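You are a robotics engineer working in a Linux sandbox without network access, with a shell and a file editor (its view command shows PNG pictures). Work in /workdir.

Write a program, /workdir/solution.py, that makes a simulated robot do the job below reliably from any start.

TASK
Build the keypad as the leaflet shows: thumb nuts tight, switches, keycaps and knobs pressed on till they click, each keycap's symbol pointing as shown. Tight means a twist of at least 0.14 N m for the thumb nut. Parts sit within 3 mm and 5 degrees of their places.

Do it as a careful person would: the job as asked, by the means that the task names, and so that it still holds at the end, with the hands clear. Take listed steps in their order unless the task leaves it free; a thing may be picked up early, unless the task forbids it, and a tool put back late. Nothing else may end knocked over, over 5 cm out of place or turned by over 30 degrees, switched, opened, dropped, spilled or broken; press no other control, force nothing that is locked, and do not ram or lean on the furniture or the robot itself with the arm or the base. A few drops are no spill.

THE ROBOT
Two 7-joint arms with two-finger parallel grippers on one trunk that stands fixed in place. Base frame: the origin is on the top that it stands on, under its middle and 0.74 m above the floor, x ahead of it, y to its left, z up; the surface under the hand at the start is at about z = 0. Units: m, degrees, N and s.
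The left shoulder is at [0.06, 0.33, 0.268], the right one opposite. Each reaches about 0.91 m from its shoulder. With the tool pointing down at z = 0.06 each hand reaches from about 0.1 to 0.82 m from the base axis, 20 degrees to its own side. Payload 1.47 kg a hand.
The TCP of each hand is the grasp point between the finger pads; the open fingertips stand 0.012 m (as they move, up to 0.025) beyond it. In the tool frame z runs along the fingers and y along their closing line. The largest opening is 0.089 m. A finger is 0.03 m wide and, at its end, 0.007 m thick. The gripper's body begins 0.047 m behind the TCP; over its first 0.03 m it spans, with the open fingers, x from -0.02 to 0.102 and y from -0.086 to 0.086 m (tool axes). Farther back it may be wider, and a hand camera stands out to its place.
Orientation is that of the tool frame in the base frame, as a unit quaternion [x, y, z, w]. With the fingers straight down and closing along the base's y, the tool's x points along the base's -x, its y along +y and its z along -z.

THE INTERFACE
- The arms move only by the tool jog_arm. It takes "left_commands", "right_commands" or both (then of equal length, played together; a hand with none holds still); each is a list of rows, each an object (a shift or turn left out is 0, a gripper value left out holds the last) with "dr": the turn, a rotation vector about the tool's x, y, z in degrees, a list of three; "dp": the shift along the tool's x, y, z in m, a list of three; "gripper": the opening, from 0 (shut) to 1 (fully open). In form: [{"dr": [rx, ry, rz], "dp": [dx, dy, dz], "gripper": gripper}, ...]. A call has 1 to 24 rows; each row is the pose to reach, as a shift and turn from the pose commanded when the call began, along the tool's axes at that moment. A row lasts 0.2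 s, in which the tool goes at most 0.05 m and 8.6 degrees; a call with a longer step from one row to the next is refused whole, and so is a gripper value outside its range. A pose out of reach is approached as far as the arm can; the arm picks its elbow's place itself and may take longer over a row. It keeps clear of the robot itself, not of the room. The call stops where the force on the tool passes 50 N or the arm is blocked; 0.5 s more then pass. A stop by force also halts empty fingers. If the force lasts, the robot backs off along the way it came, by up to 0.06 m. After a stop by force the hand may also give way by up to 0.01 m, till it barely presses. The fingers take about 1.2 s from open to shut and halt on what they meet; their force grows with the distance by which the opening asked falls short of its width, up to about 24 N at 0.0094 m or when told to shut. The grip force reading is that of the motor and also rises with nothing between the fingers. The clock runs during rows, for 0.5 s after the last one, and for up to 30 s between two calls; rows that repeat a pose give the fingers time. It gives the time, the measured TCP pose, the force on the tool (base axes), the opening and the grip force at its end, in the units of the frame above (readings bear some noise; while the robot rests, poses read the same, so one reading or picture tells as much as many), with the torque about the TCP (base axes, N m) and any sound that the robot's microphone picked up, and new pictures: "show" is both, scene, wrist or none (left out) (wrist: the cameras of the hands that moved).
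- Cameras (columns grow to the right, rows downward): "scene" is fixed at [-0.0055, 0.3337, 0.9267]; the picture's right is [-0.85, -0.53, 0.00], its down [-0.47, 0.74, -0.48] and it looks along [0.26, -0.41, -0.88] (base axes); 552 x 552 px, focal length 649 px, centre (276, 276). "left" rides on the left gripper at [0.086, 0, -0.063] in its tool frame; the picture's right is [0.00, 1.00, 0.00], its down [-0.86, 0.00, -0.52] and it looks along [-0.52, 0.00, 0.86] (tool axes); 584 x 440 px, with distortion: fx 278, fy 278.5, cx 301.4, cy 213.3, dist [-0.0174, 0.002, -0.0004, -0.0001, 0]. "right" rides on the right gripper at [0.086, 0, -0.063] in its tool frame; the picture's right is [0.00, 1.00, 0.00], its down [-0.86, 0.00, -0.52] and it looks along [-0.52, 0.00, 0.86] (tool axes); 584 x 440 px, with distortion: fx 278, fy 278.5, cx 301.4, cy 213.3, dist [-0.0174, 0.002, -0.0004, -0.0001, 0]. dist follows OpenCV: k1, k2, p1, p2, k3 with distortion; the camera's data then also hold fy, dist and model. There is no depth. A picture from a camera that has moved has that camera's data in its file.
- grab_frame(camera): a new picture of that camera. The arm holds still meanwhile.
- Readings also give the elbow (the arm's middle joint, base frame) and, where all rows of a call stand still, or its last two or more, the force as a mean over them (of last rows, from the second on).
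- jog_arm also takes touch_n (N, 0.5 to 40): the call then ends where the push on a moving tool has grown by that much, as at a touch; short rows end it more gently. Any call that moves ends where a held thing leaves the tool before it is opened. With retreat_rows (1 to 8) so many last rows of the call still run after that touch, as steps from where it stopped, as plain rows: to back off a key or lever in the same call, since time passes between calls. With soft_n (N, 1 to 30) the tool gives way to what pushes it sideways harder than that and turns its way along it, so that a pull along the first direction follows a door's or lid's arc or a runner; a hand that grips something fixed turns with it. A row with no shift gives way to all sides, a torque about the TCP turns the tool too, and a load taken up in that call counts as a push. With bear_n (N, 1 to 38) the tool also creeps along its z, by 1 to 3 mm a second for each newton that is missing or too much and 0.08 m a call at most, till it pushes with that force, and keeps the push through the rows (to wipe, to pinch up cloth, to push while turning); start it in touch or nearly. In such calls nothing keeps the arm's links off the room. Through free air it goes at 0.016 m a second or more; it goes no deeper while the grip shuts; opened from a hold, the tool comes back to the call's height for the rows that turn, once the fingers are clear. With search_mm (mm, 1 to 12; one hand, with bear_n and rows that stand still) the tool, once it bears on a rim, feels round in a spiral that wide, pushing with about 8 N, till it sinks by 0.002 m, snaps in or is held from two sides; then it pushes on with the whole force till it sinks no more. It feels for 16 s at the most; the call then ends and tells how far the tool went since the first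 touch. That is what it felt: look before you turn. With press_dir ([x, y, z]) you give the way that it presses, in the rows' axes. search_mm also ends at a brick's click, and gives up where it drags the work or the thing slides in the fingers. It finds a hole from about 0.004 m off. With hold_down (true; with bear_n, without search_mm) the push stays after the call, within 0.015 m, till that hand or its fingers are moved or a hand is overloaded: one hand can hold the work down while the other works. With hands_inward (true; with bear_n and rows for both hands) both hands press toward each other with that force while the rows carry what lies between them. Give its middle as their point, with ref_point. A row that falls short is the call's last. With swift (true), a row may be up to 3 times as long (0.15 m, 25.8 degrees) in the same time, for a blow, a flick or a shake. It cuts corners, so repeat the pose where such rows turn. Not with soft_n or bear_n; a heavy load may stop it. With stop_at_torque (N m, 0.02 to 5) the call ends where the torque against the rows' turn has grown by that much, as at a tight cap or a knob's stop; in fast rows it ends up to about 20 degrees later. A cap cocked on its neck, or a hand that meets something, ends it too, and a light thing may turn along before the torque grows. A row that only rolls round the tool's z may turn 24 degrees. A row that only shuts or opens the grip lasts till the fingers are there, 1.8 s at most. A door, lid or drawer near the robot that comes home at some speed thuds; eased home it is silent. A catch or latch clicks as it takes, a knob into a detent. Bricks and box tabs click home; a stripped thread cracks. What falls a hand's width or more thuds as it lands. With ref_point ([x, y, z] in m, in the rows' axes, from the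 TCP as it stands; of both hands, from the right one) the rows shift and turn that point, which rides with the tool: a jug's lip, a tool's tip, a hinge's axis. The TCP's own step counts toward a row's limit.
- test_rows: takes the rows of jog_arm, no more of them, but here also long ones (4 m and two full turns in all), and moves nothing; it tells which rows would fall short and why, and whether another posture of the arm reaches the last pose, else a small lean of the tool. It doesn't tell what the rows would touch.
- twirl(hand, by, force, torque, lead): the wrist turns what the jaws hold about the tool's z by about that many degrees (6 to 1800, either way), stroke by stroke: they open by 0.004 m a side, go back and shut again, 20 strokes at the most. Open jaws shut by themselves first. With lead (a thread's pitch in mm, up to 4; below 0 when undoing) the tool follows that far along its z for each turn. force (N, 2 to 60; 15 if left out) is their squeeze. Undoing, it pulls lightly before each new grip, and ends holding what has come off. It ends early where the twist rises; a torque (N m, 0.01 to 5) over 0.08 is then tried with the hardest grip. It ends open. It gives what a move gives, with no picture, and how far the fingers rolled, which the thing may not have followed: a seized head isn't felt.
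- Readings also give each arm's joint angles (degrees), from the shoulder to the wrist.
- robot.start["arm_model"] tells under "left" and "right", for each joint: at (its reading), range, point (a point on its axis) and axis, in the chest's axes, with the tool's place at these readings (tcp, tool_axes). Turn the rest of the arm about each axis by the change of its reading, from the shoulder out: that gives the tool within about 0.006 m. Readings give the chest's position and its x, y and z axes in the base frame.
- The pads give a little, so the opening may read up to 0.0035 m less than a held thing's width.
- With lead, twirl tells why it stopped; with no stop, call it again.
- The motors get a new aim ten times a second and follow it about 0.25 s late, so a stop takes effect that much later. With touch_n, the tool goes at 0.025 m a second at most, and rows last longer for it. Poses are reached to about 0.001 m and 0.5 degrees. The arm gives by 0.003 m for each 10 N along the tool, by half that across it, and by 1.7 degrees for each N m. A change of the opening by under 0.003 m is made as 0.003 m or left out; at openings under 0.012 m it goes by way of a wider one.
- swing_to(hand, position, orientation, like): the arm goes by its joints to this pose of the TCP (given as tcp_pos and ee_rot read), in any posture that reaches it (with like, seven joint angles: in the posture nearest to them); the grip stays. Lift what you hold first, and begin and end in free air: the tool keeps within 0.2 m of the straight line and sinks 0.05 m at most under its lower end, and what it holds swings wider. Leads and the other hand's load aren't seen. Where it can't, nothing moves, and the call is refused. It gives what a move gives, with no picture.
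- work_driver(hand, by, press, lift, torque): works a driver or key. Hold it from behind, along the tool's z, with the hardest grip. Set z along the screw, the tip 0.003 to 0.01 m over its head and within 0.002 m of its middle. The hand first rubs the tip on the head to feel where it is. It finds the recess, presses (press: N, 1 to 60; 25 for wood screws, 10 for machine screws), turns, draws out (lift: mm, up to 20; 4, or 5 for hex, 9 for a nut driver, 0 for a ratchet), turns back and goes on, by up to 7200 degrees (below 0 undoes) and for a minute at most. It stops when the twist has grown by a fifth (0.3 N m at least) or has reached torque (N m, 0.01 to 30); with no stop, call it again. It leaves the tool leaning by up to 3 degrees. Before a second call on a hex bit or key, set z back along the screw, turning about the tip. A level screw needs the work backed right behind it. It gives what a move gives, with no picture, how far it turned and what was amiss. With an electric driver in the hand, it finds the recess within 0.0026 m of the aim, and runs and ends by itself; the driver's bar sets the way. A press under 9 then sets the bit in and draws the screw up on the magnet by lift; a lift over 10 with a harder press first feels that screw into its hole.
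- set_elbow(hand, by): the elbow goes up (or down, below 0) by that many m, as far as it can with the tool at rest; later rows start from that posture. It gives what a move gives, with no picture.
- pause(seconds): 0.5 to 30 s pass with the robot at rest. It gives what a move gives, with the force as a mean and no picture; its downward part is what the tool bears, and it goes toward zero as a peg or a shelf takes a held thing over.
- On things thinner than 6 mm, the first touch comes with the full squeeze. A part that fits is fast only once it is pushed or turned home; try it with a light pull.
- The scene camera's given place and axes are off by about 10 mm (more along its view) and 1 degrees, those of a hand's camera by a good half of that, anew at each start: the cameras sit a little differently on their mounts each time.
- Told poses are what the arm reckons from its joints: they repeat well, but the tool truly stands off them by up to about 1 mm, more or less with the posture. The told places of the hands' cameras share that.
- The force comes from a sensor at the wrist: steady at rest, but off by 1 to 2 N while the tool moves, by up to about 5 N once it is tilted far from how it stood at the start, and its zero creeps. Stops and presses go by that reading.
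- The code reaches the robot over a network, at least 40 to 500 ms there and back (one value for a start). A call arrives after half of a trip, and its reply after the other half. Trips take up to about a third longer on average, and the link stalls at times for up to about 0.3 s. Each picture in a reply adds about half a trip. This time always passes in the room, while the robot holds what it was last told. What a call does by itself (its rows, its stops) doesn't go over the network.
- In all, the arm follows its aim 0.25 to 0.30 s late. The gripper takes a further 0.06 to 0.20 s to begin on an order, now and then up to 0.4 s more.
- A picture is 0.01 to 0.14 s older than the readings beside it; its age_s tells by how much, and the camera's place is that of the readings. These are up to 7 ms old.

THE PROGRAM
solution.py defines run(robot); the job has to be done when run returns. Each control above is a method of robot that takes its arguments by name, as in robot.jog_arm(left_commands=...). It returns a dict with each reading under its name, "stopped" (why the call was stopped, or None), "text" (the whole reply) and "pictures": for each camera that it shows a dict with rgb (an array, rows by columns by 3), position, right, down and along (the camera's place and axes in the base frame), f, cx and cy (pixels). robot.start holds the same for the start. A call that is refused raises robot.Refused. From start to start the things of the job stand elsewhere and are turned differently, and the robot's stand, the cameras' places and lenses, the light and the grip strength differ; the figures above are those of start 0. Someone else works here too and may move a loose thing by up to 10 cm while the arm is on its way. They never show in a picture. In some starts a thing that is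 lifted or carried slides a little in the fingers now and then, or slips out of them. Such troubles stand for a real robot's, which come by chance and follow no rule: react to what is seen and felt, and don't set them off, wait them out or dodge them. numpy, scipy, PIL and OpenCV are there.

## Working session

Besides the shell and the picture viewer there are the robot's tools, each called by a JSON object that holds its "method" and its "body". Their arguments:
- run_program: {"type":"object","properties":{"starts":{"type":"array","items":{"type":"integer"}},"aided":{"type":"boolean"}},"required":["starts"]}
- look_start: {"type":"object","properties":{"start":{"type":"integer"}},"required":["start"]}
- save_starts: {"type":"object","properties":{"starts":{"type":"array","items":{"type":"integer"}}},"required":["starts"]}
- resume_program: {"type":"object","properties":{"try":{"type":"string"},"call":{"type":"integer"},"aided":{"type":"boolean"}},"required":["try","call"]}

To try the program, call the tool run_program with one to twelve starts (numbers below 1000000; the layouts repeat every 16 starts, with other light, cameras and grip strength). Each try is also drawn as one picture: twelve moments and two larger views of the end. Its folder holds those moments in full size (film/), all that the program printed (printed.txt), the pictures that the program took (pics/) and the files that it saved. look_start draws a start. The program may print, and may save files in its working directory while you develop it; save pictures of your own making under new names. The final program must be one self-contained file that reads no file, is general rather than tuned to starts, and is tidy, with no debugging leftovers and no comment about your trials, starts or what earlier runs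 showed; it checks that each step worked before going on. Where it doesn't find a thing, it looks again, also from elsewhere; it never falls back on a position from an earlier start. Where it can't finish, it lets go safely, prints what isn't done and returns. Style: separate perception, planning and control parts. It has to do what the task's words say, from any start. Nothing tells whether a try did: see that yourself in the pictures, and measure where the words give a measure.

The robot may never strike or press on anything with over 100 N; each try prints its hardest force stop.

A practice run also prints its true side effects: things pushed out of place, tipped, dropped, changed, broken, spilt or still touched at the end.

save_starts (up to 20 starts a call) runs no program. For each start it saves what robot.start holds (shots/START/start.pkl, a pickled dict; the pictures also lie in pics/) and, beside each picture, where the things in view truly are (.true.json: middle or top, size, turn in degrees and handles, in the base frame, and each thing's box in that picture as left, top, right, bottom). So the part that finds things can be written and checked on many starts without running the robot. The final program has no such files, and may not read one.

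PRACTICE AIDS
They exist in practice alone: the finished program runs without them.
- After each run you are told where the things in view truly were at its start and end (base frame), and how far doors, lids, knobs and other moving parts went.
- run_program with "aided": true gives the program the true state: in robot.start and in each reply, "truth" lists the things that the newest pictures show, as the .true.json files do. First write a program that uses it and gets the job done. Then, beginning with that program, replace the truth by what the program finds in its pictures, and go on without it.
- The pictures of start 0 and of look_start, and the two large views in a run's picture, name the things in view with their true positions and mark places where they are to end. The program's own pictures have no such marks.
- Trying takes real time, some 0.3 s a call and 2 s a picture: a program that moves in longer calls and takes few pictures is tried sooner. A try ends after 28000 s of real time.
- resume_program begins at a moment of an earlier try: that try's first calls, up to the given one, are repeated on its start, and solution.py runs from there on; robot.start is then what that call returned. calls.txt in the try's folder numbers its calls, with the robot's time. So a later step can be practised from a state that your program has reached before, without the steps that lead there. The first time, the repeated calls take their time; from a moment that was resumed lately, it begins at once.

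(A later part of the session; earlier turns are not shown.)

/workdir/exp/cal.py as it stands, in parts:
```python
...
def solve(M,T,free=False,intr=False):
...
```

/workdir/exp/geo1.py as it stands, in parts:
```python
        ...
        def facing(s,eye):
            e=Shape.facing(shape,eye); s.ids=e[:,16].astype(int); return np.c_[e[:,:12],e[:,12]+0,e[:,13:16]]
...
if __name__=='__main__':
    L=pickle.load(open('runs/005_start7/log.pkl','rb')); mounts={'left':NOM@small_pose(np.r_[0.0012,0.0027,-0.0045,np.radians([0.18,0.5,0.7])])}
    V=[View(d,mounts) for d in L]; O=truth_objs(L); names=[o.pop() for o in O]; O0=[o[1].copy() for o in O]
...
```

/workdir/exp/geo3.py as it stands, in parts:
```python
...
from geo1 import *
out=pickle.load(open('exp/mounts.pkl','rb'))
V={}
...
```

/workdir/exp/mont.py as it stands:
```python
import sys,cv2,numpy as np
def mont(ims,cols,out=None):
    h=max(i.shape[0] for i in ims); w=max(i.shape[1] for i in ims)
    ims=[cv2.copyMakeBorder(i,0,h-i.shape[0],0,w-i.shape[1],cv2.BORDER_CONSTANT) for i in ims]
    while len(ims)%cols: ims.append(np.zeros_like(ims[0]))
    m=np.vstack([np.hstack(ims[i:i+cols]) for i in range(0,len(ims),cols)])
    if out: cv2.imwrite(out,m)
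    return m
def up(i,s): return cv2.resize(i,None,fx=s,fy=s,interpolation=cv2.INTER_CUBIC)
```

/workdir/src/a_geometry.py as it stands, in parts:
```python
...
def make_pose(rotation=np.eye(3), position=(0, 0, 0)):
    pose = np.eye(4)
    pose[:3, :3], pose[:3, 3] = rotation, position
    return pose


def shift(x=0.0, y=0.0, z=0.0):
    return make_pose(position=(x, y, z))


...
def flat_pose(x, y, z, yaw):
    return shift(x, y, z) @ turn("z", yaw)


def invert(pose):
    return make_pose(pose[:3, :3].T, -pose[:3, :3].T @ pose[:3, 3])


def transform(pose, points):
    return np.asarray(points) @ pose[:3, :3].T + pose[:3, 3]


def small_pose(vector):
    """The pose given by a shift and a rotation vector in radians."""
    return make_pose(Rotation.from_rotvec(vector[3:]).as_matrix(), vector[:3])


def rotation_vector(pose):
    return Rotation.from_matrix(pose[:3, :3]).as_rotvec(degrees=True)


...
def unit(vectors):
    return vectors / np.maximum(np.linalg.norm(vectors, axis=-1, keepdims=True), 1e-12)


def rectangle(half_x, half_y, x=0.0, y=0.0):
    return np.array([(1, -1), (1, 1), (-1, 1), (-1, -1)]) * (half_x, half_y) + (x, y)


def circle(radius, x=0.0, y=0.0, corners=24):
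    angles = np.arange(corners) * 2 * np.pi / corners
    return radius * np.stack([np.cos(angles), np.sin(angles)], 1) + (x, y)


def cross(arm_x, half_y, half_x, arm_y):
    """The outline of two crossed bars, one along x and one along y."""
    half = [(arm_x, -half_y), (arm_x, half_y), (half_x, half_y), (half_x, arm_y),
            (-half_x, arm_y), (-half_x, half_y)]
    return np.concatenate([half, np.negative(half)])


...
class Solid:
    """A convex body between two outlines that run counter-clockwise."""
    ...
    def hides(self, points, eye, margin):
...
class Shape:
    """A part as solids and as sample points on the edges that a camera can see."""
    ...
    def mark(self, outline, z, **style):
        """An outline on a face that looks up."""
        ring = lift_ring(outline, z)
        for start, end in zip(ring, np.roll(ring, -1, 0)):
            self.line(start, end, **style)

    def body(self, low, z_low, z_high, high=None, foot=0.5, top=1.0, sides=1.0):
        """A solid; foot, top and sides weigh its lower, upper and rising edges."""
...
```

```bash
cd /workdir; cat > src/b_models.py <<'EOF'


# ==========================================================================
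# Models of the parts and of the hand
# ==========================================================================
# Each part's frame lies under its middle. The keypad's x runs to the right
# (toward the knobs) and its y to the back (away from the orange stripe).

CASE_TOP, BOARD_TOP, PLATE_FOOT, PLATE_TOP = 20, 22, 24, 27
STUDS = ((-84, 0), (84, 0))
SHAFTS = ((44, 16), (44, -16))
KEYS = tuple((x, y) for y in (18, -18) for x in (-52, -24, 4))

# The symbols, each drawn pointing as the leaflet's view from above shows it.
ARROW = np.array([(-4.6, -1.2), (0.2, -1.2), (0.2, -3.6), (4.6, 0), (0.2, 3.6), (0.2, 1.2),
                  (-4.6, 1.2)])
SYMBOLS = {
    "red": -ARROW,
    "green": ARROW,
    "yellow": np.array([(0, -4.6), (2.4, -0.8), (2.4, 4.2), (-2.4, 4.2), (-2.4, -0.8)]),
    "white": np.array([(-3.0, -4.0), (4.2, 0), (-3.0, 4.0)]),
    "blue": ARROW[:, ::-1] * (-1, 1),
    "purple": np.array([(-3.2, -4.6), (-1.4, -4.6), (-1.4, 0.4), (4.0, 2.4), (-3.2, 4.6)]),
}
CAP_COLOURS = tuple(SYMBOLS)


def case_shape():
    shape = Shape(2)
    shape.body(rectangle(98, 31), 0.5, CASE_TOP, foot=0.3, sides=0.5)
    shape.mark(cross(40.5, 13.5, 11.9, 25.9), CASE_TOP)
    for x, y in STUDS:
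        shape.body(circle(2.5, x, y, 16), CASE_TOP, 33.7, foot=0, top=0.3)
    return shape


def add_encoders(shape, z):
    for x, y in SHAFTS:
        shape.body(rectangle(5.5, 5.5, x, y), z + 2, z + 7.1, foot=0, top=0.5, sides=0)
        shape.body(circle(3, x, y, 16), z + 7.1, z + 18.2, foot=0, top=0.3, sides=0.5)


def board_shape():
    shape = Shape(2)
    shape.body(rectangle(94.9, 28.95), 0, 2, foot=0, sides=0, top=0.6)
    add_encoders(shape, 0)
    for x, y in KEYS:
        shape.mark(rectangle(7, 7, x, y), 2, ridge=True)
    for x, y in STUDS:
        shape.mark(circle(3, x, y, 12), 2)
    for x, y in itertools.product((-70, -10, 68), (-24, 24)):
        shape.mark(circle(2.5, x, y, 12), 4)
    shape.mark(rectangle(5.1, 5.1, 24, 0), 2.4)
    return shape


def plate_shape():
    shape = Shape(2)
    shape.body(rectangle(95.05, 29.05), 0, 3, foot=0, sides=0)
    for x, y in KEYS + SHAFTS:
        shape.mark(rectangle(7, 7, x, y), 3)
    for x, y in STUDS:
        shape.mark(circle(2.8, x, y, 12), 3)
    return shape


def weight_shape():
    shape = Shape(2)
    shape.body(rectangle(39.9, 12.95), 0.5, 8.3)
    return shape


def round_shape(radius, height):
    shape = Shape(1)
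    shape.body(circle(radius, corners=32), 0.5, height)
    return shape


def switch_shape():
    shape = Shape(1)
    shape.body(rectangle(6.5, 6.5), 0.5, 5, top=0)
    shape.body(rectangle(7.85, 7.85), 5, 5.4, foot=0.3, top=0.3, sides=0)
    shape.body(rectangle(7.4, 7.4), 5.4, 11.2, rectangle(6.5, 6.5), foot=0)
    shape.mark(cross(2, 0.7, 0.7, 2), 15.15)
    return shape


def cap_shape(symbol=None):
    shape = Shape(1)
    shape.body(rectangle(8.9, 8.9), 0.5, 4, top=0.2)
    shape.body(rectangle(8.9, 8.9), 4, 10.6, rectangle(7.55, 7.55), foot=0)
    if symbol is not None:
        shape.mark(symbol, 11)
    return shape


SHAPES = {"case": case_shape(), "board": board_shape(), "plate": plate_shape(),
          "weight": weight_shape(), "nut": round_shape(10.4, 12.1),
          "knob": round_shape(9.15, 15.9), "switch": switch_shape(), "cap": cap_shape()}
SHAPES.update({colour: cap_shape(symbol) for colour, symbol in SYMBOLS.items()})

FULL_OPENING = 0.089
CAMERA_MOUNT = make_pose(
    np.array([(0, 1, 0), (-0.8559, 0, -0.5171), (-0.5171, 0, 0.8559)]).T, (0.086, 0, -0.063))


def tip_reach(opening):
    """How far the fingertips stand beyond the TCP; they swing on links of 55 mm."""
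    return -0.0298 + np.sqrt(0.055 ** 2 - (opening / 2 - 0.009) ** 2)


def finger_solids(opening):
    """The fingers and their links in the tool frame."""
    tip, pad = tip_reach(opening) / MM, opening / 2 / MM
    solids = []
    for side in (1, -1):
        solids.append(Solid(rectangle(16, 7, 0, side * (pad + 7)), tip - 42,
                            rectangle(16, 4, 0, side * (pad + 4)), tip - 1.5))
        solids.append(Solid(rectangle(19, 28, 0, side * (pad + 28)), tip - 80,
                            rectangle(19, 9, 0, side * (pad + 11)), tip - 37))
    return solids


def finger_outline():
    """The outline of the open fingers as the hand's camera sees it, in the tool frame."""
    lines = np.array([
        [(-14.07, 44.32, 6.19), (-14.23, 44.39, -23.51)],
        [(10.45, 44.24, 10.18), (-7.90, 44.28, 10.20)],
        [(15.72, 52.35, 9.57), (15.35, 47.96, 10.17)],
        [(16.72, 50.86, -2.56), (16.75, 50.80, 8.03)],
        [(8.49, 58.06, -27.43), (9.02, 57.54, -6.60)],
        [(14.13, 57.16, -28.97), (14.28, 53.45, -28.15)]]) * MM
    shape = Shape(1)
    for start, end in lines:
        shape.line(start, end, (0, 0, -1), (0, 0, -1))
        shape.line(end * (1, -1, 1), start * (1, -1, 1), (0, 0, -1), (0, 0, -1))
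    return shape
EOF
cat > src/c_views.py <<'EOF'


# ==========================================================================
# Perception: pictures, and fitting models to their edges
# ==========================================================================

def sample(image, pixels, interpolation=cv2.INTER_LINEAR):
    """The image's values at pixels of any array shape."""
    flat = pixels.reshape(-1, 2).astype(np.float32)
    padded = np.resize(flat, (-(-len(flat) // 1024) * 1024, 2)) if len(flat) else np.zeros((1024, 2))
    values = cv2.remap(image, padded.reshape(-1, 1024, 2).astype(np.float32), None, interpolation)
    return values.reshape(len(padded), -1)[:len(flat)].reshape(pixels.shape[:-1] + image.shape[2:])


def gradients(image, blur):
    smooth = cv2.GaussianBlur(image, (0, 0), blur)
    return cv2.Scharr(smooth, -1, 1, 0, scale=1 / 32), cv2.Scharr(smooth, -1, 0, 1, scale=1 / 32)


def direction_field(gx, gy, floor):
    """Edge directions as doubled-angle vectors whose length saturates at 1."""
    xx, yy, xy = (np.mean(a * b, axis=2) for a, b in ((gx, gx), (gy, gy), (gx, gy)))
    return np.dstack([xx - yy, 2 * xy]) / (xx + yy + floor ** 2)[..., None]


class Lens:
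    """What is known of one hand's camera."""

    def __init__(self):
        self.mount = CAMERA_MOUNT.copy()
        self.white = np.ones(3, np.float32)


class View:
    """One picture of a hand's camera, with the pose of the tool that took it."""

    EDGE_FLOOR = 2.5

    def __init__(self, picture, lens, tool, opening):
        self.picture, self.lens, self.tool, self.opening = picture, lens, tool, opening
        self.rgb = picture["rgb"].astype(np.float32)
        self.size = np.array(self.rgb.shape[1::-1])
        self.focal = np.array([picture["f"], picture.get("fy", picture["f"])])
        self.centre = np.array([picture["cx"], picture["cy"]])
        self.distortion = np.array(picture.get("dist", np.zeros(5)), float)
        self.lifted = 255 * (self.rgb / 255) ** 0.8
        self.gx, self.gy = gradients(self.lifted, 0.6)
        self.blockers = [(solid, tool) for solid in finger_solids(opening)]

    @property
    def camera(self):
        return self.tool @ self.lens.mount

    @property
    def eye(self):
        return self.camera[:3, 3]

    def to_pixels(self, local):
        """Pixels of points that are given in the camera's frame."""
        x, y = (local[..., i] / np.maximum(local[..., 2], 1e-4) for i in (0, 1))
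        k1, k2, p1, p2, k3 = self.distortion[:5]
        r2 = np.minimum(x * x + y * y, 4.0)
        radial = 1 + r2 * (k1 + r2 * (k2 + r2 * k3))
        inside = r2 < 4.0
        bent = np.stack([x * radial + inside * (2 * p1 * x * y + p2 * (r2 + 2 * x * x)),
                         y * radial + inside * (p1 * (r2 + 2 * y * y) + 2 * p2 * x * y)], -1)
        return bent * self.focal + self.centre

    def project(self, points):
        return self.to_pixels(transform(invert(self.camera), points))

    def rays(self, pixels):
        matrix = np.array([(self.focal[0], 0, self.centre[0]), (0, self.focal[1], self.centre[1]),
                           (0, 0, 1)])
        flat = cv2.undistortPoints(np.reshape(pixels, (-1, 1, 2)).astype(float), matrix,
                                   self.distortion)[:, 0]
        return unit(np.column_stack([flat, np.ones(len(flat))]) @ self.camera[:3, :3].T)

    def hide_behind(self, shape, pose):
        self.blockers += [(solid, pose) for solid in shape.solids]

    def sees(self, points, blockers=(), margin=0.8 * MM):
        """Which points lie in the picture and aren't hidden."""
        pixels = self.project(points)
        seen = np.all((pixels > 4) & (pixels < self.size - 5), axis=1)
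        for solid, pose in itertools.chain(self.blockers, blockers):
            back = invert(pose)
            seen[seen] = ~solid.hides(transform(back, points[seen]), transform(back, self.eye),
                                      margin)
        return seen

    def colours(self, points):
        """White-balanced colours at points of the room."""
        return sample(self.rgb, self.project(points)) / self.lens.white


class Outline:
    """The edges of a shape at a pose, as one view should show them."""

    def __init__(self, view, shape, pose, blockers=()):
        edges = shape.facing(transform(invert(pose), view.eye))
        edges = edges[view.sees(transform(pose, edges[:, :3]), blockers)]
        self.view, self.local = view, edges[:, :3]
        self.points = transform(pose, self.local)
        self.pixels = view.project(self.points)
        step = view.project(self.points + 1e-4 * edges[:, 3:6] @ pose[:3, :3].T) - self.pixels
        self.tangents = unit(step)
        self.normals = self.tangents[:, ::-1] * (1, -1)
        length = np.linalg.norm(step, axis=1) * edges[:, 12] / 1e-4
        self.weights = edges[:, 13] * np.minimum(length / 2, 1)
        self.ridge = edges[:, 15] > 0

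    def measure(self, reach):
        """The way from each sample to the picture's nearest edge, and that edge's clarity."""
        steps = np.arange(-reach - 1.5, reach + 1.6, 0.5)
        line = self.pixels[:, None] + steps[None, :, None] * self.normals[:, None]
        pixels = np.stack([line + side * self.tangents[:, None] for side in (-0.7, 0.7)])
        gx, gy = (sample(g, pixels, cv2.INTER_CUBIC).mean(0) for g in (self.view.gx, self.view.gy))
        across = gx * self.normals[:, None, :1] + gy * self.normals[:, None, 1:]
        along = gx * self.tangents[:, None, :1] + gy * self.tangents[:, None, 1:]
        light = across.mean(2)
        strength = np.where(self.ridge[:, None], np.maximum(light[:, :-4] - light[:, 4:], 0),
                            np.sqrt(np.mean(across ** 2, 2))[:, 2:-2])
        steps = steps[2:-2]
        inner = strength[:, 1:-1]
        peaks = (inner >= strength[:, :-2]) & (inner > strength[:, 2:])
        merit = peaks * inner * np.exp(-0.5 * (steps[1:-1] / (0.6 * reach)) ** 2)
        rows, best = np.arange(len(merit)), merit.argmax(1) + 1
        before, peak, after = (strength[rows, best + i] for i in (-1, 0, 1))
        bend = np.minimum(before - 2 * peak + after, -1e-6)
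        offsets = steps[best] + 0.25 * np.clip((before - after) / bend, -1, 1)
        askew = np.mean(along[rows, best + 2] ** 2, 1)
        clarity = (merit.max(1) > 0) * peak ** 2 / (peak ** 2 + 2 * askew + View.EDGE_FLOOR ** 2)
        return offsets, clarity

    def slopes(self, pivot):
        """How each sample moves along its normal as the shape shifts or turns about pivot."""
        local = transform(invert(self.view.camera), self.points)
        flat = self.normals * self.view.focal
        slope = np.column_stack([flat, -np.sum(flat * local[:, :2], 1) / local[:, 2]])
        slope = slope / local[:, 2:] @ self.view.camera[:3, :3].T
        return np.hstack([slope, np.cross(self.points - pivot, slope)])


def play(xy=20.0, z=0.0, tilt=0.0, yaw=20.0):
    """How far a fit may stray from its first guess: millimetres and degrees."""
    return np.maximum(np.r_[xy * MM, xy * MM, z * MM, np.radians([tilt, tilt, yaw])], 1e-7)


def refine(shape, pose, views, freedom, reaches=(4, 3, 2, 1.5, 1.5), blockers=(), guess=None):
    """Moves the pose till the shape's edges lie on those in the views."""
    guess = pose if guess is None else guess
    prior = 0.3 / freedom ** 2
    for reach in reaches:
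        strayed = np.r_[pose[:3, 3] - guess[:3, 3],
                        np.radians(rotation_vector(pose @ invert(guess)))]
        normal, pull = np.diag(prior), -prior * strayed
        for view in views:
            outline = Outline(view, shape, pose, blockers)
            offsets, clarity = outline.measure(reach)
            weights = outline.weights * clarity / (1 + (offsets / (0.3 * reach)) ** 2)
            slopes = outline.slopes(pose[:3, 3])
            normal = normal + slopes.T @ (slopes * weights[:, None])
            pull = pull + slopes.T @ (weights * offsets)
        step = small_pose(np.linalg.solve(normal, pull))
        pose = make_pose(step[:3, :3] @ pose[:3, :3], pose[:3, 3] + step[:3, 3])
    return pose


def support(shape, pose, views, blockers=(), slack=0.9, least=8.0):
    """The share of the shape's visible edges that the views bear out."""
    found = total = 0.0
    for view in views:
        outline = Outline(view, shape, pose, blockers)
        offsets, clarity = outline.measure(slack + 0.6)
        found += np.sum(outline.weights * clarity * (np.abs(offsets) < slack))
        total += np.sum(outline.weights)
    return found / max(total, least)


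def search(shape, pose, views, moves, blur=1.0, blockers=(), keep=1):
    """The best of the poses that the moves (shifts in the room) lead to, with their scores."""
    scores, total = np.zeros(len(moves)), 1e-6
    for view in views:
        outline = Outline(view, shape, pose, blockers)
        used = np.flatnonzero(~outline.ridge)
        used = used[::max(1, len(used) // 120)]
        nx, ny = outline.normals[used].T
        wanted = np.stack([nx * nx - ny * ny, 2 * nx * ny], 1) * outline.weights[used, None]
        field = cv2.GaussianBlur(direction_field(view.gx, view.gy, View.EDGE_FLOOR), (0, 0), blur)
        pixels = view.project(outline.points[used] + moves[:, None])
        scores += np.sum(sample(field, pixels) * wanted, axis=(1, 2))
        total += outline.weights[used].sum()
    return [(scores[i] / total, shift(*moves[i]) @ pose) for i in np.argsort(-scores)[:keep]]


def grid(reach, step, z_reach=0.0):
    """Shifts on a grid, for search(); in millimetres."""
    flat = np.arange(-(reach // step), reach // step + 1) * step
    rising = np.arange(-(z_reach // step), z_reach // step + 1) * step
    return np.array(list(itertools.product(flat, flat, rising))) * MM


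def calibrate_mount(views):
    """Finds how a camera sits on its hand from where its pictures show the open fingers."""
    lens, shape = views[0].lens, finger_outline()
    lens.mount = CAMERA_MOUNT.copy()
    mean = View(dict(views[0].picture, rgb=np.mean([view.rgb for view in views], 0)), lens,
                np.eye(4), FULL_OPENING)
    mean.blockers = []
    outline = Outline(mean, shape, np.eye(4))
    moves = grid(20, 2, 20)
    pixels = mean.project(outline.points[::2] + moves[:, None])
    gx, gy = (sample(g.mean(2), pixels) for g in gradients(mean.lifted, 2.5))
    outward = gx * outline.normals[::2, 0] + gy * outline.normals[::2, 1]
    pose = shift(*moves[np.argmax(np.tanh(outward / 6).sum(1))])
    pose = refine(shape, pose, [mean], play(20, 20, 1, 1), (6, 5, 4, 3, 2, 1.5, 1.5, 1.5))
    quality = support(shape, pose, [mean])
    lens.mount = invert(pose) @ CAMERA_MOUNT
    return quality
EOF
cat > exp/lib.py <<'EOF'
import sys,pickle,glob,time; sys.path.insert(0,'/workdir/exp')
for f in sorted(glob.glob('/workdir/src/[a-z]_*.py')): exec(compile(open(f).read(),f,'exec'))
from mont import *
np.set_printoptions(suppress=True,linewidth=200,precision=2)
def draw(v,items,scale=3,box=None,col=None):
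    im=cv2.resize((255*(v.rgb[:,:,::-1]/255.)**0.7).astype(np.uint8),None,fx=scale,fy=scale,interpolation=cv2.INTER_CUBIC); U=[]
    for shape,pose in items:
        o=Outline(v,shape,pose); off,cl=o.measure(1.5)
        if len(off): U.append(o.pixels)
        for u,a,c in zip(o.pixels,off,cl): cv2.circle(im,tuple(np.round((u+0.5)*scale-0.5).astype(int)),1 if scale>2 else 0,(0,255,0) if abs(a)<0.9 and c>0.4 else (0,0,255),-1)
    if box:
        c=((U[0].min(0)+U[0].max(0))/2*scale) if U else np.array(im.shape[1::-1])/2; im=cv2.getRectSubPix(im,box,tuple(map(float,c)))
    return im
def load_views(run):
    L=pickle.load(open(f'/workdir/runs/{run}/log.pkl','rb')); lens={h:Lens() for h in HANDS}; V=[]
    for d in L:
        if d['hand'] in HANDS:
            v=View(d['pic'],lens[d['hand']],make_pose(d['R'],d['p']),d['w']); v.hand=d['hand']; v.name=d['name']; V.append(v)
    return L,V,lens
KIND={'keypad case':'case','switch plate':'plate','circuit board':'board','brass weight':'weight','key switch':'switch','thumb nut':'nut','dial knob':'knob'}
def truths(L):
    T={}
    for d in L:
        for t in d['truth'] or []:
            k=KIND.get(t['name'],t['name'].split()[0] if 'keycap' in t['name'] else None)
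            if k: T[k,tuple(t['centre'])]=dict(t,kind=k)
    return list(T.values())
SURVEYS=['004_start0']+['006_start%d'%s for s in (1,2,3,5,6,9,11,13,14,15)]
EOF
cat > exp/t1.py <<'EOF'
exec(open('/workdir/exp/lib.py').read())
out=pickle.load(open('exp/mounts.pkl','rb'))
for run in SURVEYS:
    L,V,lens=load_views(run)
    for h in HANDS:
        t=time.time(); q=calibrate_mount([v for v in V if v.hand==h][:5]); d=lens[h].mount@invert(out[run,h][0])
        print(run,h[0],round(q,2),transform(d,[0,0,0.025])*1e3-[0,0,25],rotation_vector(d),round(time.time()-t,2),end=' | ' if h=='left' else '\n')
L,V,lens=load_views('005_start7'); calibrate_mount(V); ims=[]
T=truths(L)
def ortho(views,pose,z,W=0.024,res=0.00008):
    u,v=np.meshgrid(np.arange(-W/2,W/2,res),np.arange(W/2,-W/2,-res)); X=transform(pose,np.stack([u,v,np.full_like(u,z)],-1))
    im=np.mean([sample(w.rgb,w.project(X),cv2.INTER_CUBIC) for w in views],0); im=np.clip(im*220/im.max(),0,255).astype(np.uint8)[:,:,::-1].copy()
    for k in range(-10,11,2):
        px=int((k/1e3+W/2)/res)
        for j in range(-10,11,2): cv2.circle(im,(px,int((j/1e3+W/2)/res)),1+(k==0 and j==0),(255,0,255),-1)
    return im
seen=set()
for run in ['005_start7','002_start0']+SURVEYS:
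    L,V,lens=load_views(run)
    for h in HANDS:
        if any(v.hand==h for v in V): calibrate_mount([v for v in V if v.hand==h])
    for t in truths(L):
        if t['kind'] in SYMBOLS and t['kind'] not in seen:
            p=flat_pose(*t['centre'][:2],0,t['yaw']); W=sorted([v for v in V if v.sees(p[None,:3,3])[0]],key=lambda v:np.linalg.norm(v.eye-p[:3,3]))[:3]
            if not W or np.linalg.norm(W[0].eye-p[:3,3])>(0.2 if run[2] in '52' else 0.3): continue
            p=refine(SHAPES['cap'],p,W[:1],play()); seen.add(t['kind']); im=ortho(W[:1],p,0.011); cv2.putText(im,t['kind'],(5,15),0,0.5,(255,255,255)); ims.append(im)
    if len(seen)==6: break
mont(ims,6,'v/a.png')
EOF
python3 exp/t1.py
```

```text
004_start0 l 0.31 [ 16.45  -1.34 -17.52] [ 0.05 -0.49  0.8 ] 0.26 | 004_start0 r 0.22 [ 23.81  -0.12 -19.5 ] [ 0.53  0.22 -0.1 ] 0.14
006_start1 l 0.35 [ -9.83 -22.06  -3.23] [ 0.08  0.66 -0.91] 0.14 | 006_start1 r 0.27 [ 8.86 20.44 -9.49] [ 0.46 -0.82  0.94] 0.14
006_start2 l 0.28 [ 3.32 22.36 -6.63] [ 0.44 -0.35  0.06] 0.14 | 006_start2 r 0.47 [ -3.76 -25.03   0.49] [-0.77 -0.22  1.34] 0.14
006_start3 l 0.29 [-16.75  18.37  -8.03] [0.51 0.22 0.97] 0.15 | 006_start3 r 0.35 [-3.44 19.09  0.44] [-0.39  0.83 -0.29] 0.14
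006_start5 l 0.26 [ 0.82 24.14  0.11] [ 0.21 -0.94 -0.07] 0.14 | 006_start5 r 0.25 [ 4.87 20.63 -9.79] [ 1.68 -1.17  1.08] 0.14
006_start6 l 0.35 [-2.87 26.57 -3.43] [0.53 0.02 0.01] 0.15 | 006_start6 r 0.35 [11.28 18.53 -7.29] [-0.52 -1.43  0.28] 0.15
006_start9 l 0.39 [-3.83 26.29 -4.18] [ 1.27 -1.44  0.46] 0.13 | 006_start9 r 0.48 [-3.63 20.01 -9.  ] [ 0.04 -1.19 -0.05] 0.12
006_start11 l 0.28 [-5.98 22.59 -8.95] [ 0.69 -0.12 -1.27] 0.12 | 006_start11 r 0.42 [ -3.2  -26.31   2.07] [-0.71 -0.19  0.39] 0.15
006_start13 l 0.42 [-16.55 -18.94  -3.5 ] [-0.45  0.12 -0.69] 0.12 | 006_start13 r 0.39 [-18.5  -17.92  -8.51] [-1.54  1.71 -1.87] 0.11
006_start14 l 0.35 [ -9.02 -22.04  -3.01] [0.25 0.78 0.67] 0.11 | 006_start14 r 0.31 [-13.69 -19.59  -7.73] [1.13 2.55 0.22] 0.11
006_start15 l 0.29 [-15.26 -18.64  -7.72] [-1.98  1.44 -1.49] 0.12 | 006_start15 r 0.39 [-15.34 -20.18   1.65] [-0.48  0.16 -1.53] 0.12
```

View /workdir/v/a.png

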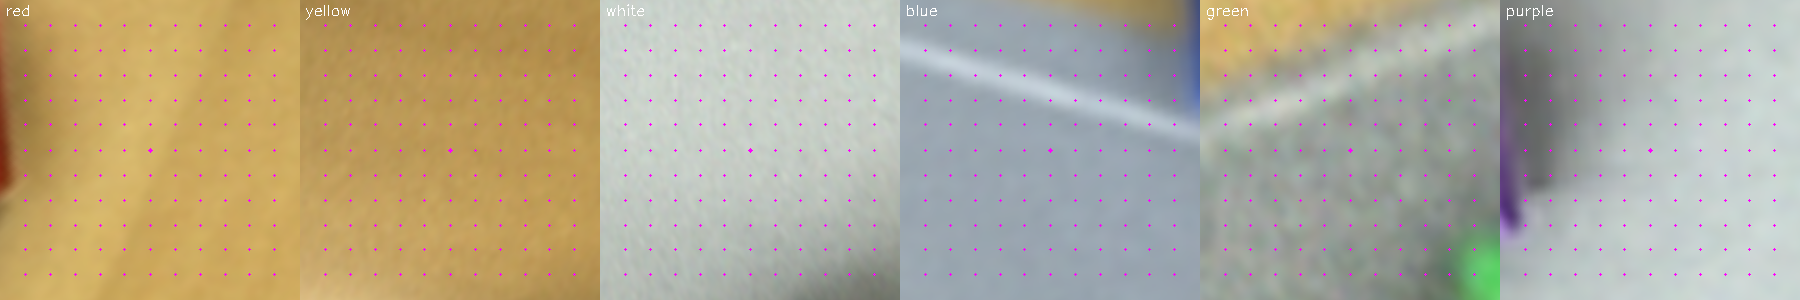

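```bash
cd /workdir && ls -la . src exp && cat src/a_geometry.py
```

```text
.:
total 48
drwxr-xr-x  9 agent agent 4096 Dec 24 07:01 .
drwxr-xr-x 22 root  root  4096 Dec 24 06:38 ..
drwxr-xr-x  2 agent agent 4096 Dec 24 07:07 exp
drwxr-xr-x  2 agent agent 4096 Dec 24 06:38 pics
drwxr-xr-x 16 agent agent 4096 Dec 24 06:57 runs
drwxr-xr-x 18 agent agent 4096 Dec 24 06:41 shots
-rw-r--r--  1 agent agent 4988 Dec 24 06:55 solution.py
drwxr-xr-x  2 agent agent 4096 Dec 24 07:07 src
drwxr-xr-x  3 agent agent 4096 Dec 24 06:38 start0
drwxr-xr-x  2 agent agent 4096 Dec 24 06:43 v

exp:
total 33264
drwxr-xr-x 2 agent agent     4096 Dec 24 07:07 .
drwxr-xr-x 9 agent agent     4096 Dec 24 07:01 ..
-rw-r--r-- 1 agent agent     4380 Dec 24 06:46 base.py
-rw-r--r-- 1 agent agent     3444 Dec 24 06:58 cal.py
-rw-r--r-- 1 agent agent     3639 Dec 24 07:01 fitcore.py
-rw-r--r-- 1 agent agent     8090 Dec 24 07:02 geo1.py
-rw-r--r-- 1 agent agent     1776 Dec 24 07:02 geo2.py
-rw-r--r-- 1 agent agent     3190 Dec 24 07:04 geo3.py
-rw-r--r-- 1 agent agent    11003 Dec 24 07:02 geo7.pkl
-rw-r--r-- 1 agent agent     1669 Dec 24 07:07 lib.py
-rw-r--r-- 1 agent agent      476 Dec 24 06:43 mont.py
-rw-r--r-- 1 agent agent 33992095 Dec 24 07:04 mounts.pkl
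-rw-r--r-- 1 agent agent     1406 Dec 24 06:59 ortho.py
-rw-r--r-- 1 agent agent     1735 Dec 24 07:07 t1.py

src:
total 36
drwxr-xr-x 2 agent agent  4096 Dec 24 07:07 .
drwxr-xr-x 9 agent agent  4096 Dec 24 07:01 ..
-rw-r--r-- 1 agent agent  6099 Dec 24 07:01 a_geometry.py
-rw-r--r-- 1 agent agent  4970 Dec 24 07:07 b_models.py
-rw-r--r-- 1 agent agent 10646 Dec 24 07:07 c_views.py
"""Builds the six-key shortcut keypad with a two-armed robot.

The file has five parts: geometry and part models, perception, planning,
control, and the job that ties them together. Lengths are in metres and angles
in degrees; part models are written in millimetres. Poses are 4 x 4 matrices.
"""

import itertools

import cv2
import numpy as np
from scipy.spatial.transform import Rotation

MM = 0.001
HANDS = ("left", "right")


# ==========================================================================
# Geometry
# ==========================================================================

def make_pose(rotation=np.eye(3), position=(0, 0, 0)):
    pose = np.eye(4)
    pose[:3, :3], pose[:3, 3] = rotation, position
    return pose


def shift(x=0.0, y=0.0, z=0.0):
    return make_pose(position=(x, y, z))


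def turn(axis, degrees):
    return make_pose(Rotation.from_euler(axis, degrees, degrees=True).as_matrix())


def flat_pose(x, y, z, yaw):
    return shift(x, y, z) @ turn("z", yaw)


def invert(pose):
    return make_pose(pose[:3, :3].T, -pose[:3, :3].T @ pose[:3, 3])


def transform(pose, points):
    return np.asarray(points) @ pose[:3, :3].T + pose[:3, 3]


def small_pose(vector):
    """The pose given by a shift and a rotation vector in radians."""
    return make_pose(Rotation.from_rotvec(vector[3:]).as_matrix(), vector[:3])


def rotation_vector(pose):
    return Rotation.from_matrix(pose[:3, :3]).as_rotvec(degrees=True)


def yaw_of(pose):
    return np.degrees(np.arctan2(pose[1, 0], pose[0, 0]))


def tilt_of(pose):
    return np.degrees(np.arccos(min(1.0, abs(pose[2, 2]))))


def wrap(angle, period=360.0):
    return (angle + period / 2) % period - period / 2


def gap(pose, other):
    """The horizontal distance between two poses."""
    return np.linalg.norm(pose[:2, 3] - other[:2, 3])


def unit(vectors):
    return vectors / np.maximum(np.linalg.norm(vectors, axis=-1, keepdims=True), 1e-12)


def rectangle(half_x, half_y, x=0.0, y=0.0):
    return np.array([(1, -1), (1, 1), (-1, 1), (-1, -1)]) * (half_x, half_y) + (x, y)


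def circle(radius, x=0.0, y=0.0, corners=24):
    angles = np.arange(corners) * 2 * np.pi / corners
    return radius * np.stack([np.cos(angles), np.sin(angles)], 1) + (x, y)


def cross(arm_x, half_y, half_x, arm_y):
    """The outline of two crossed bars, one along x and one along y."""
    half = [(arm_x, -half_y), (arm_x, half_y), (half_x, half_y), (half_x, arm_y),
            (-half_x, arm_y), (-half_x, half_y)]
    return np.concatenate([half, np.negative(half)])


def lift_ring(outline, z):
    return np.column_stack([outline, np.full(len(outline), z)]) * MM


class Solid:
    """A convex body between two outlines that run counter-clockwise."""

    def __init__(self, low, z_low, high, z_high):
        self.low, self.high = lift_ring(low, z_low), lift_ring(high, z_high)
        self.sides = unit(np.cross(np.roll(self.low, -1, 0) - self.low, self.high - self.low))
        self.normals = np.vstack([self.sides, (0, 0, -1), (0, 0, 1)])
        self.offsets = np.r_[np.sum(self.sides * self.low, 1), -z_low * MM, z_high * MM]
        self.corners = np.vstack([self.low, self.high])

    def depth(self, points):
        """How far the points lie inside (below 0: about how far outside)."""
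        return np.min(self.offsets - points @ self.normals.T, axis=-1)

    def hides(self, points, eye, margin):
        near = points @ self.normals.T - self.offsets - margin
        far = eye @ self.normals.T - self.offsets - margin
        crossing = near / np.where(near == far, 1e-12, near - far)
        enter = np.where(near > 0, np.where(far < 0, crossing, 2.0), 0.0).max(1)
        leave = np.where((far > 0) & (near <= 0), crossing, 1.0).min(1)
        return enter < leave


class Shape:
    """A part as solids and as sample points on the edges that a camera can see."""

    def __init__(self, spacing):
        self.spacing = spacing * MM
        self.solids = []
        self.edges = np.zeros((0, 16))

    def line(self, start, end, face_a=(0, 0, 1), face_b=(0, 0, 1), weight=1.0,
             outline_only=False, ridge=False):
        length = np.linalg.norm(end - start)
        count = max(1, int(length / self.spacing))
        along = (np.arange(count)[:, None] + 0.5) / count
        common = np.r_[(end - start) / length, face_a, face_b, length / count, weight,
                       outline_only, ridge]
        rows = np.hstack([start + along * (end - start), np.tile(common, (count, 1))])
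        self.edges = np.vstack([self.edges, rows])

    def mark(self, outline, z, **style):
        """An outline on a face that looks up."""
        ring = lift_ring(outline, z)
        for start, end in zip(ring, np.roll(ring, -1, 0)):
            self.line(start, end, **style)

    def body(self, low, z_low, z_high, high=None, foot=0.5, top=1.0, sides=1.0):
        """A solid; foot, top and sides weigh its lower, upper and rising edges."""
        solid = Solid(low, z_low, low if high is None else high, z_high)
        self.solids.append(solid)
        count = len(low)
        for i, normal in enumerate(solid.sides):
            j = (i + 1) % count
            if foot:
                self.line(solid.low[i], solid.low[j], normal, normal, foot)
            if top:
                self.line(solid.high[i], solid.high[j], normal, (0, 0, 1), top)
            if sides:
                self.line(solid.low[j], solid.high[j], normal, solid.sides[j], sides,
                          outline_only=count > 4)

    def facing(self, eye):
        """The edge samples that the part itself doesn't hide from an eye in its frame."""
        rays = eye - self.edges[:, :3]
        sees_a = np.sum(rays * self.edges[:, 6:9], 1) > 0
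        sees_b = np.sum(rays * self.edges[:, 9:12], 1) > 0
        edges = self.edges[np.where(self.edges[:, 14] > 0, sees_a ^ sees_b, sees_a | sees_b)]
        for solid in self.solids:
            edges = edges[~solid.hides(edges[:, :3], eye, -0.05 * MM)]
        return edges

    def corners(self):
        return np.vstack([solid.corners for solid in self.solids])
```

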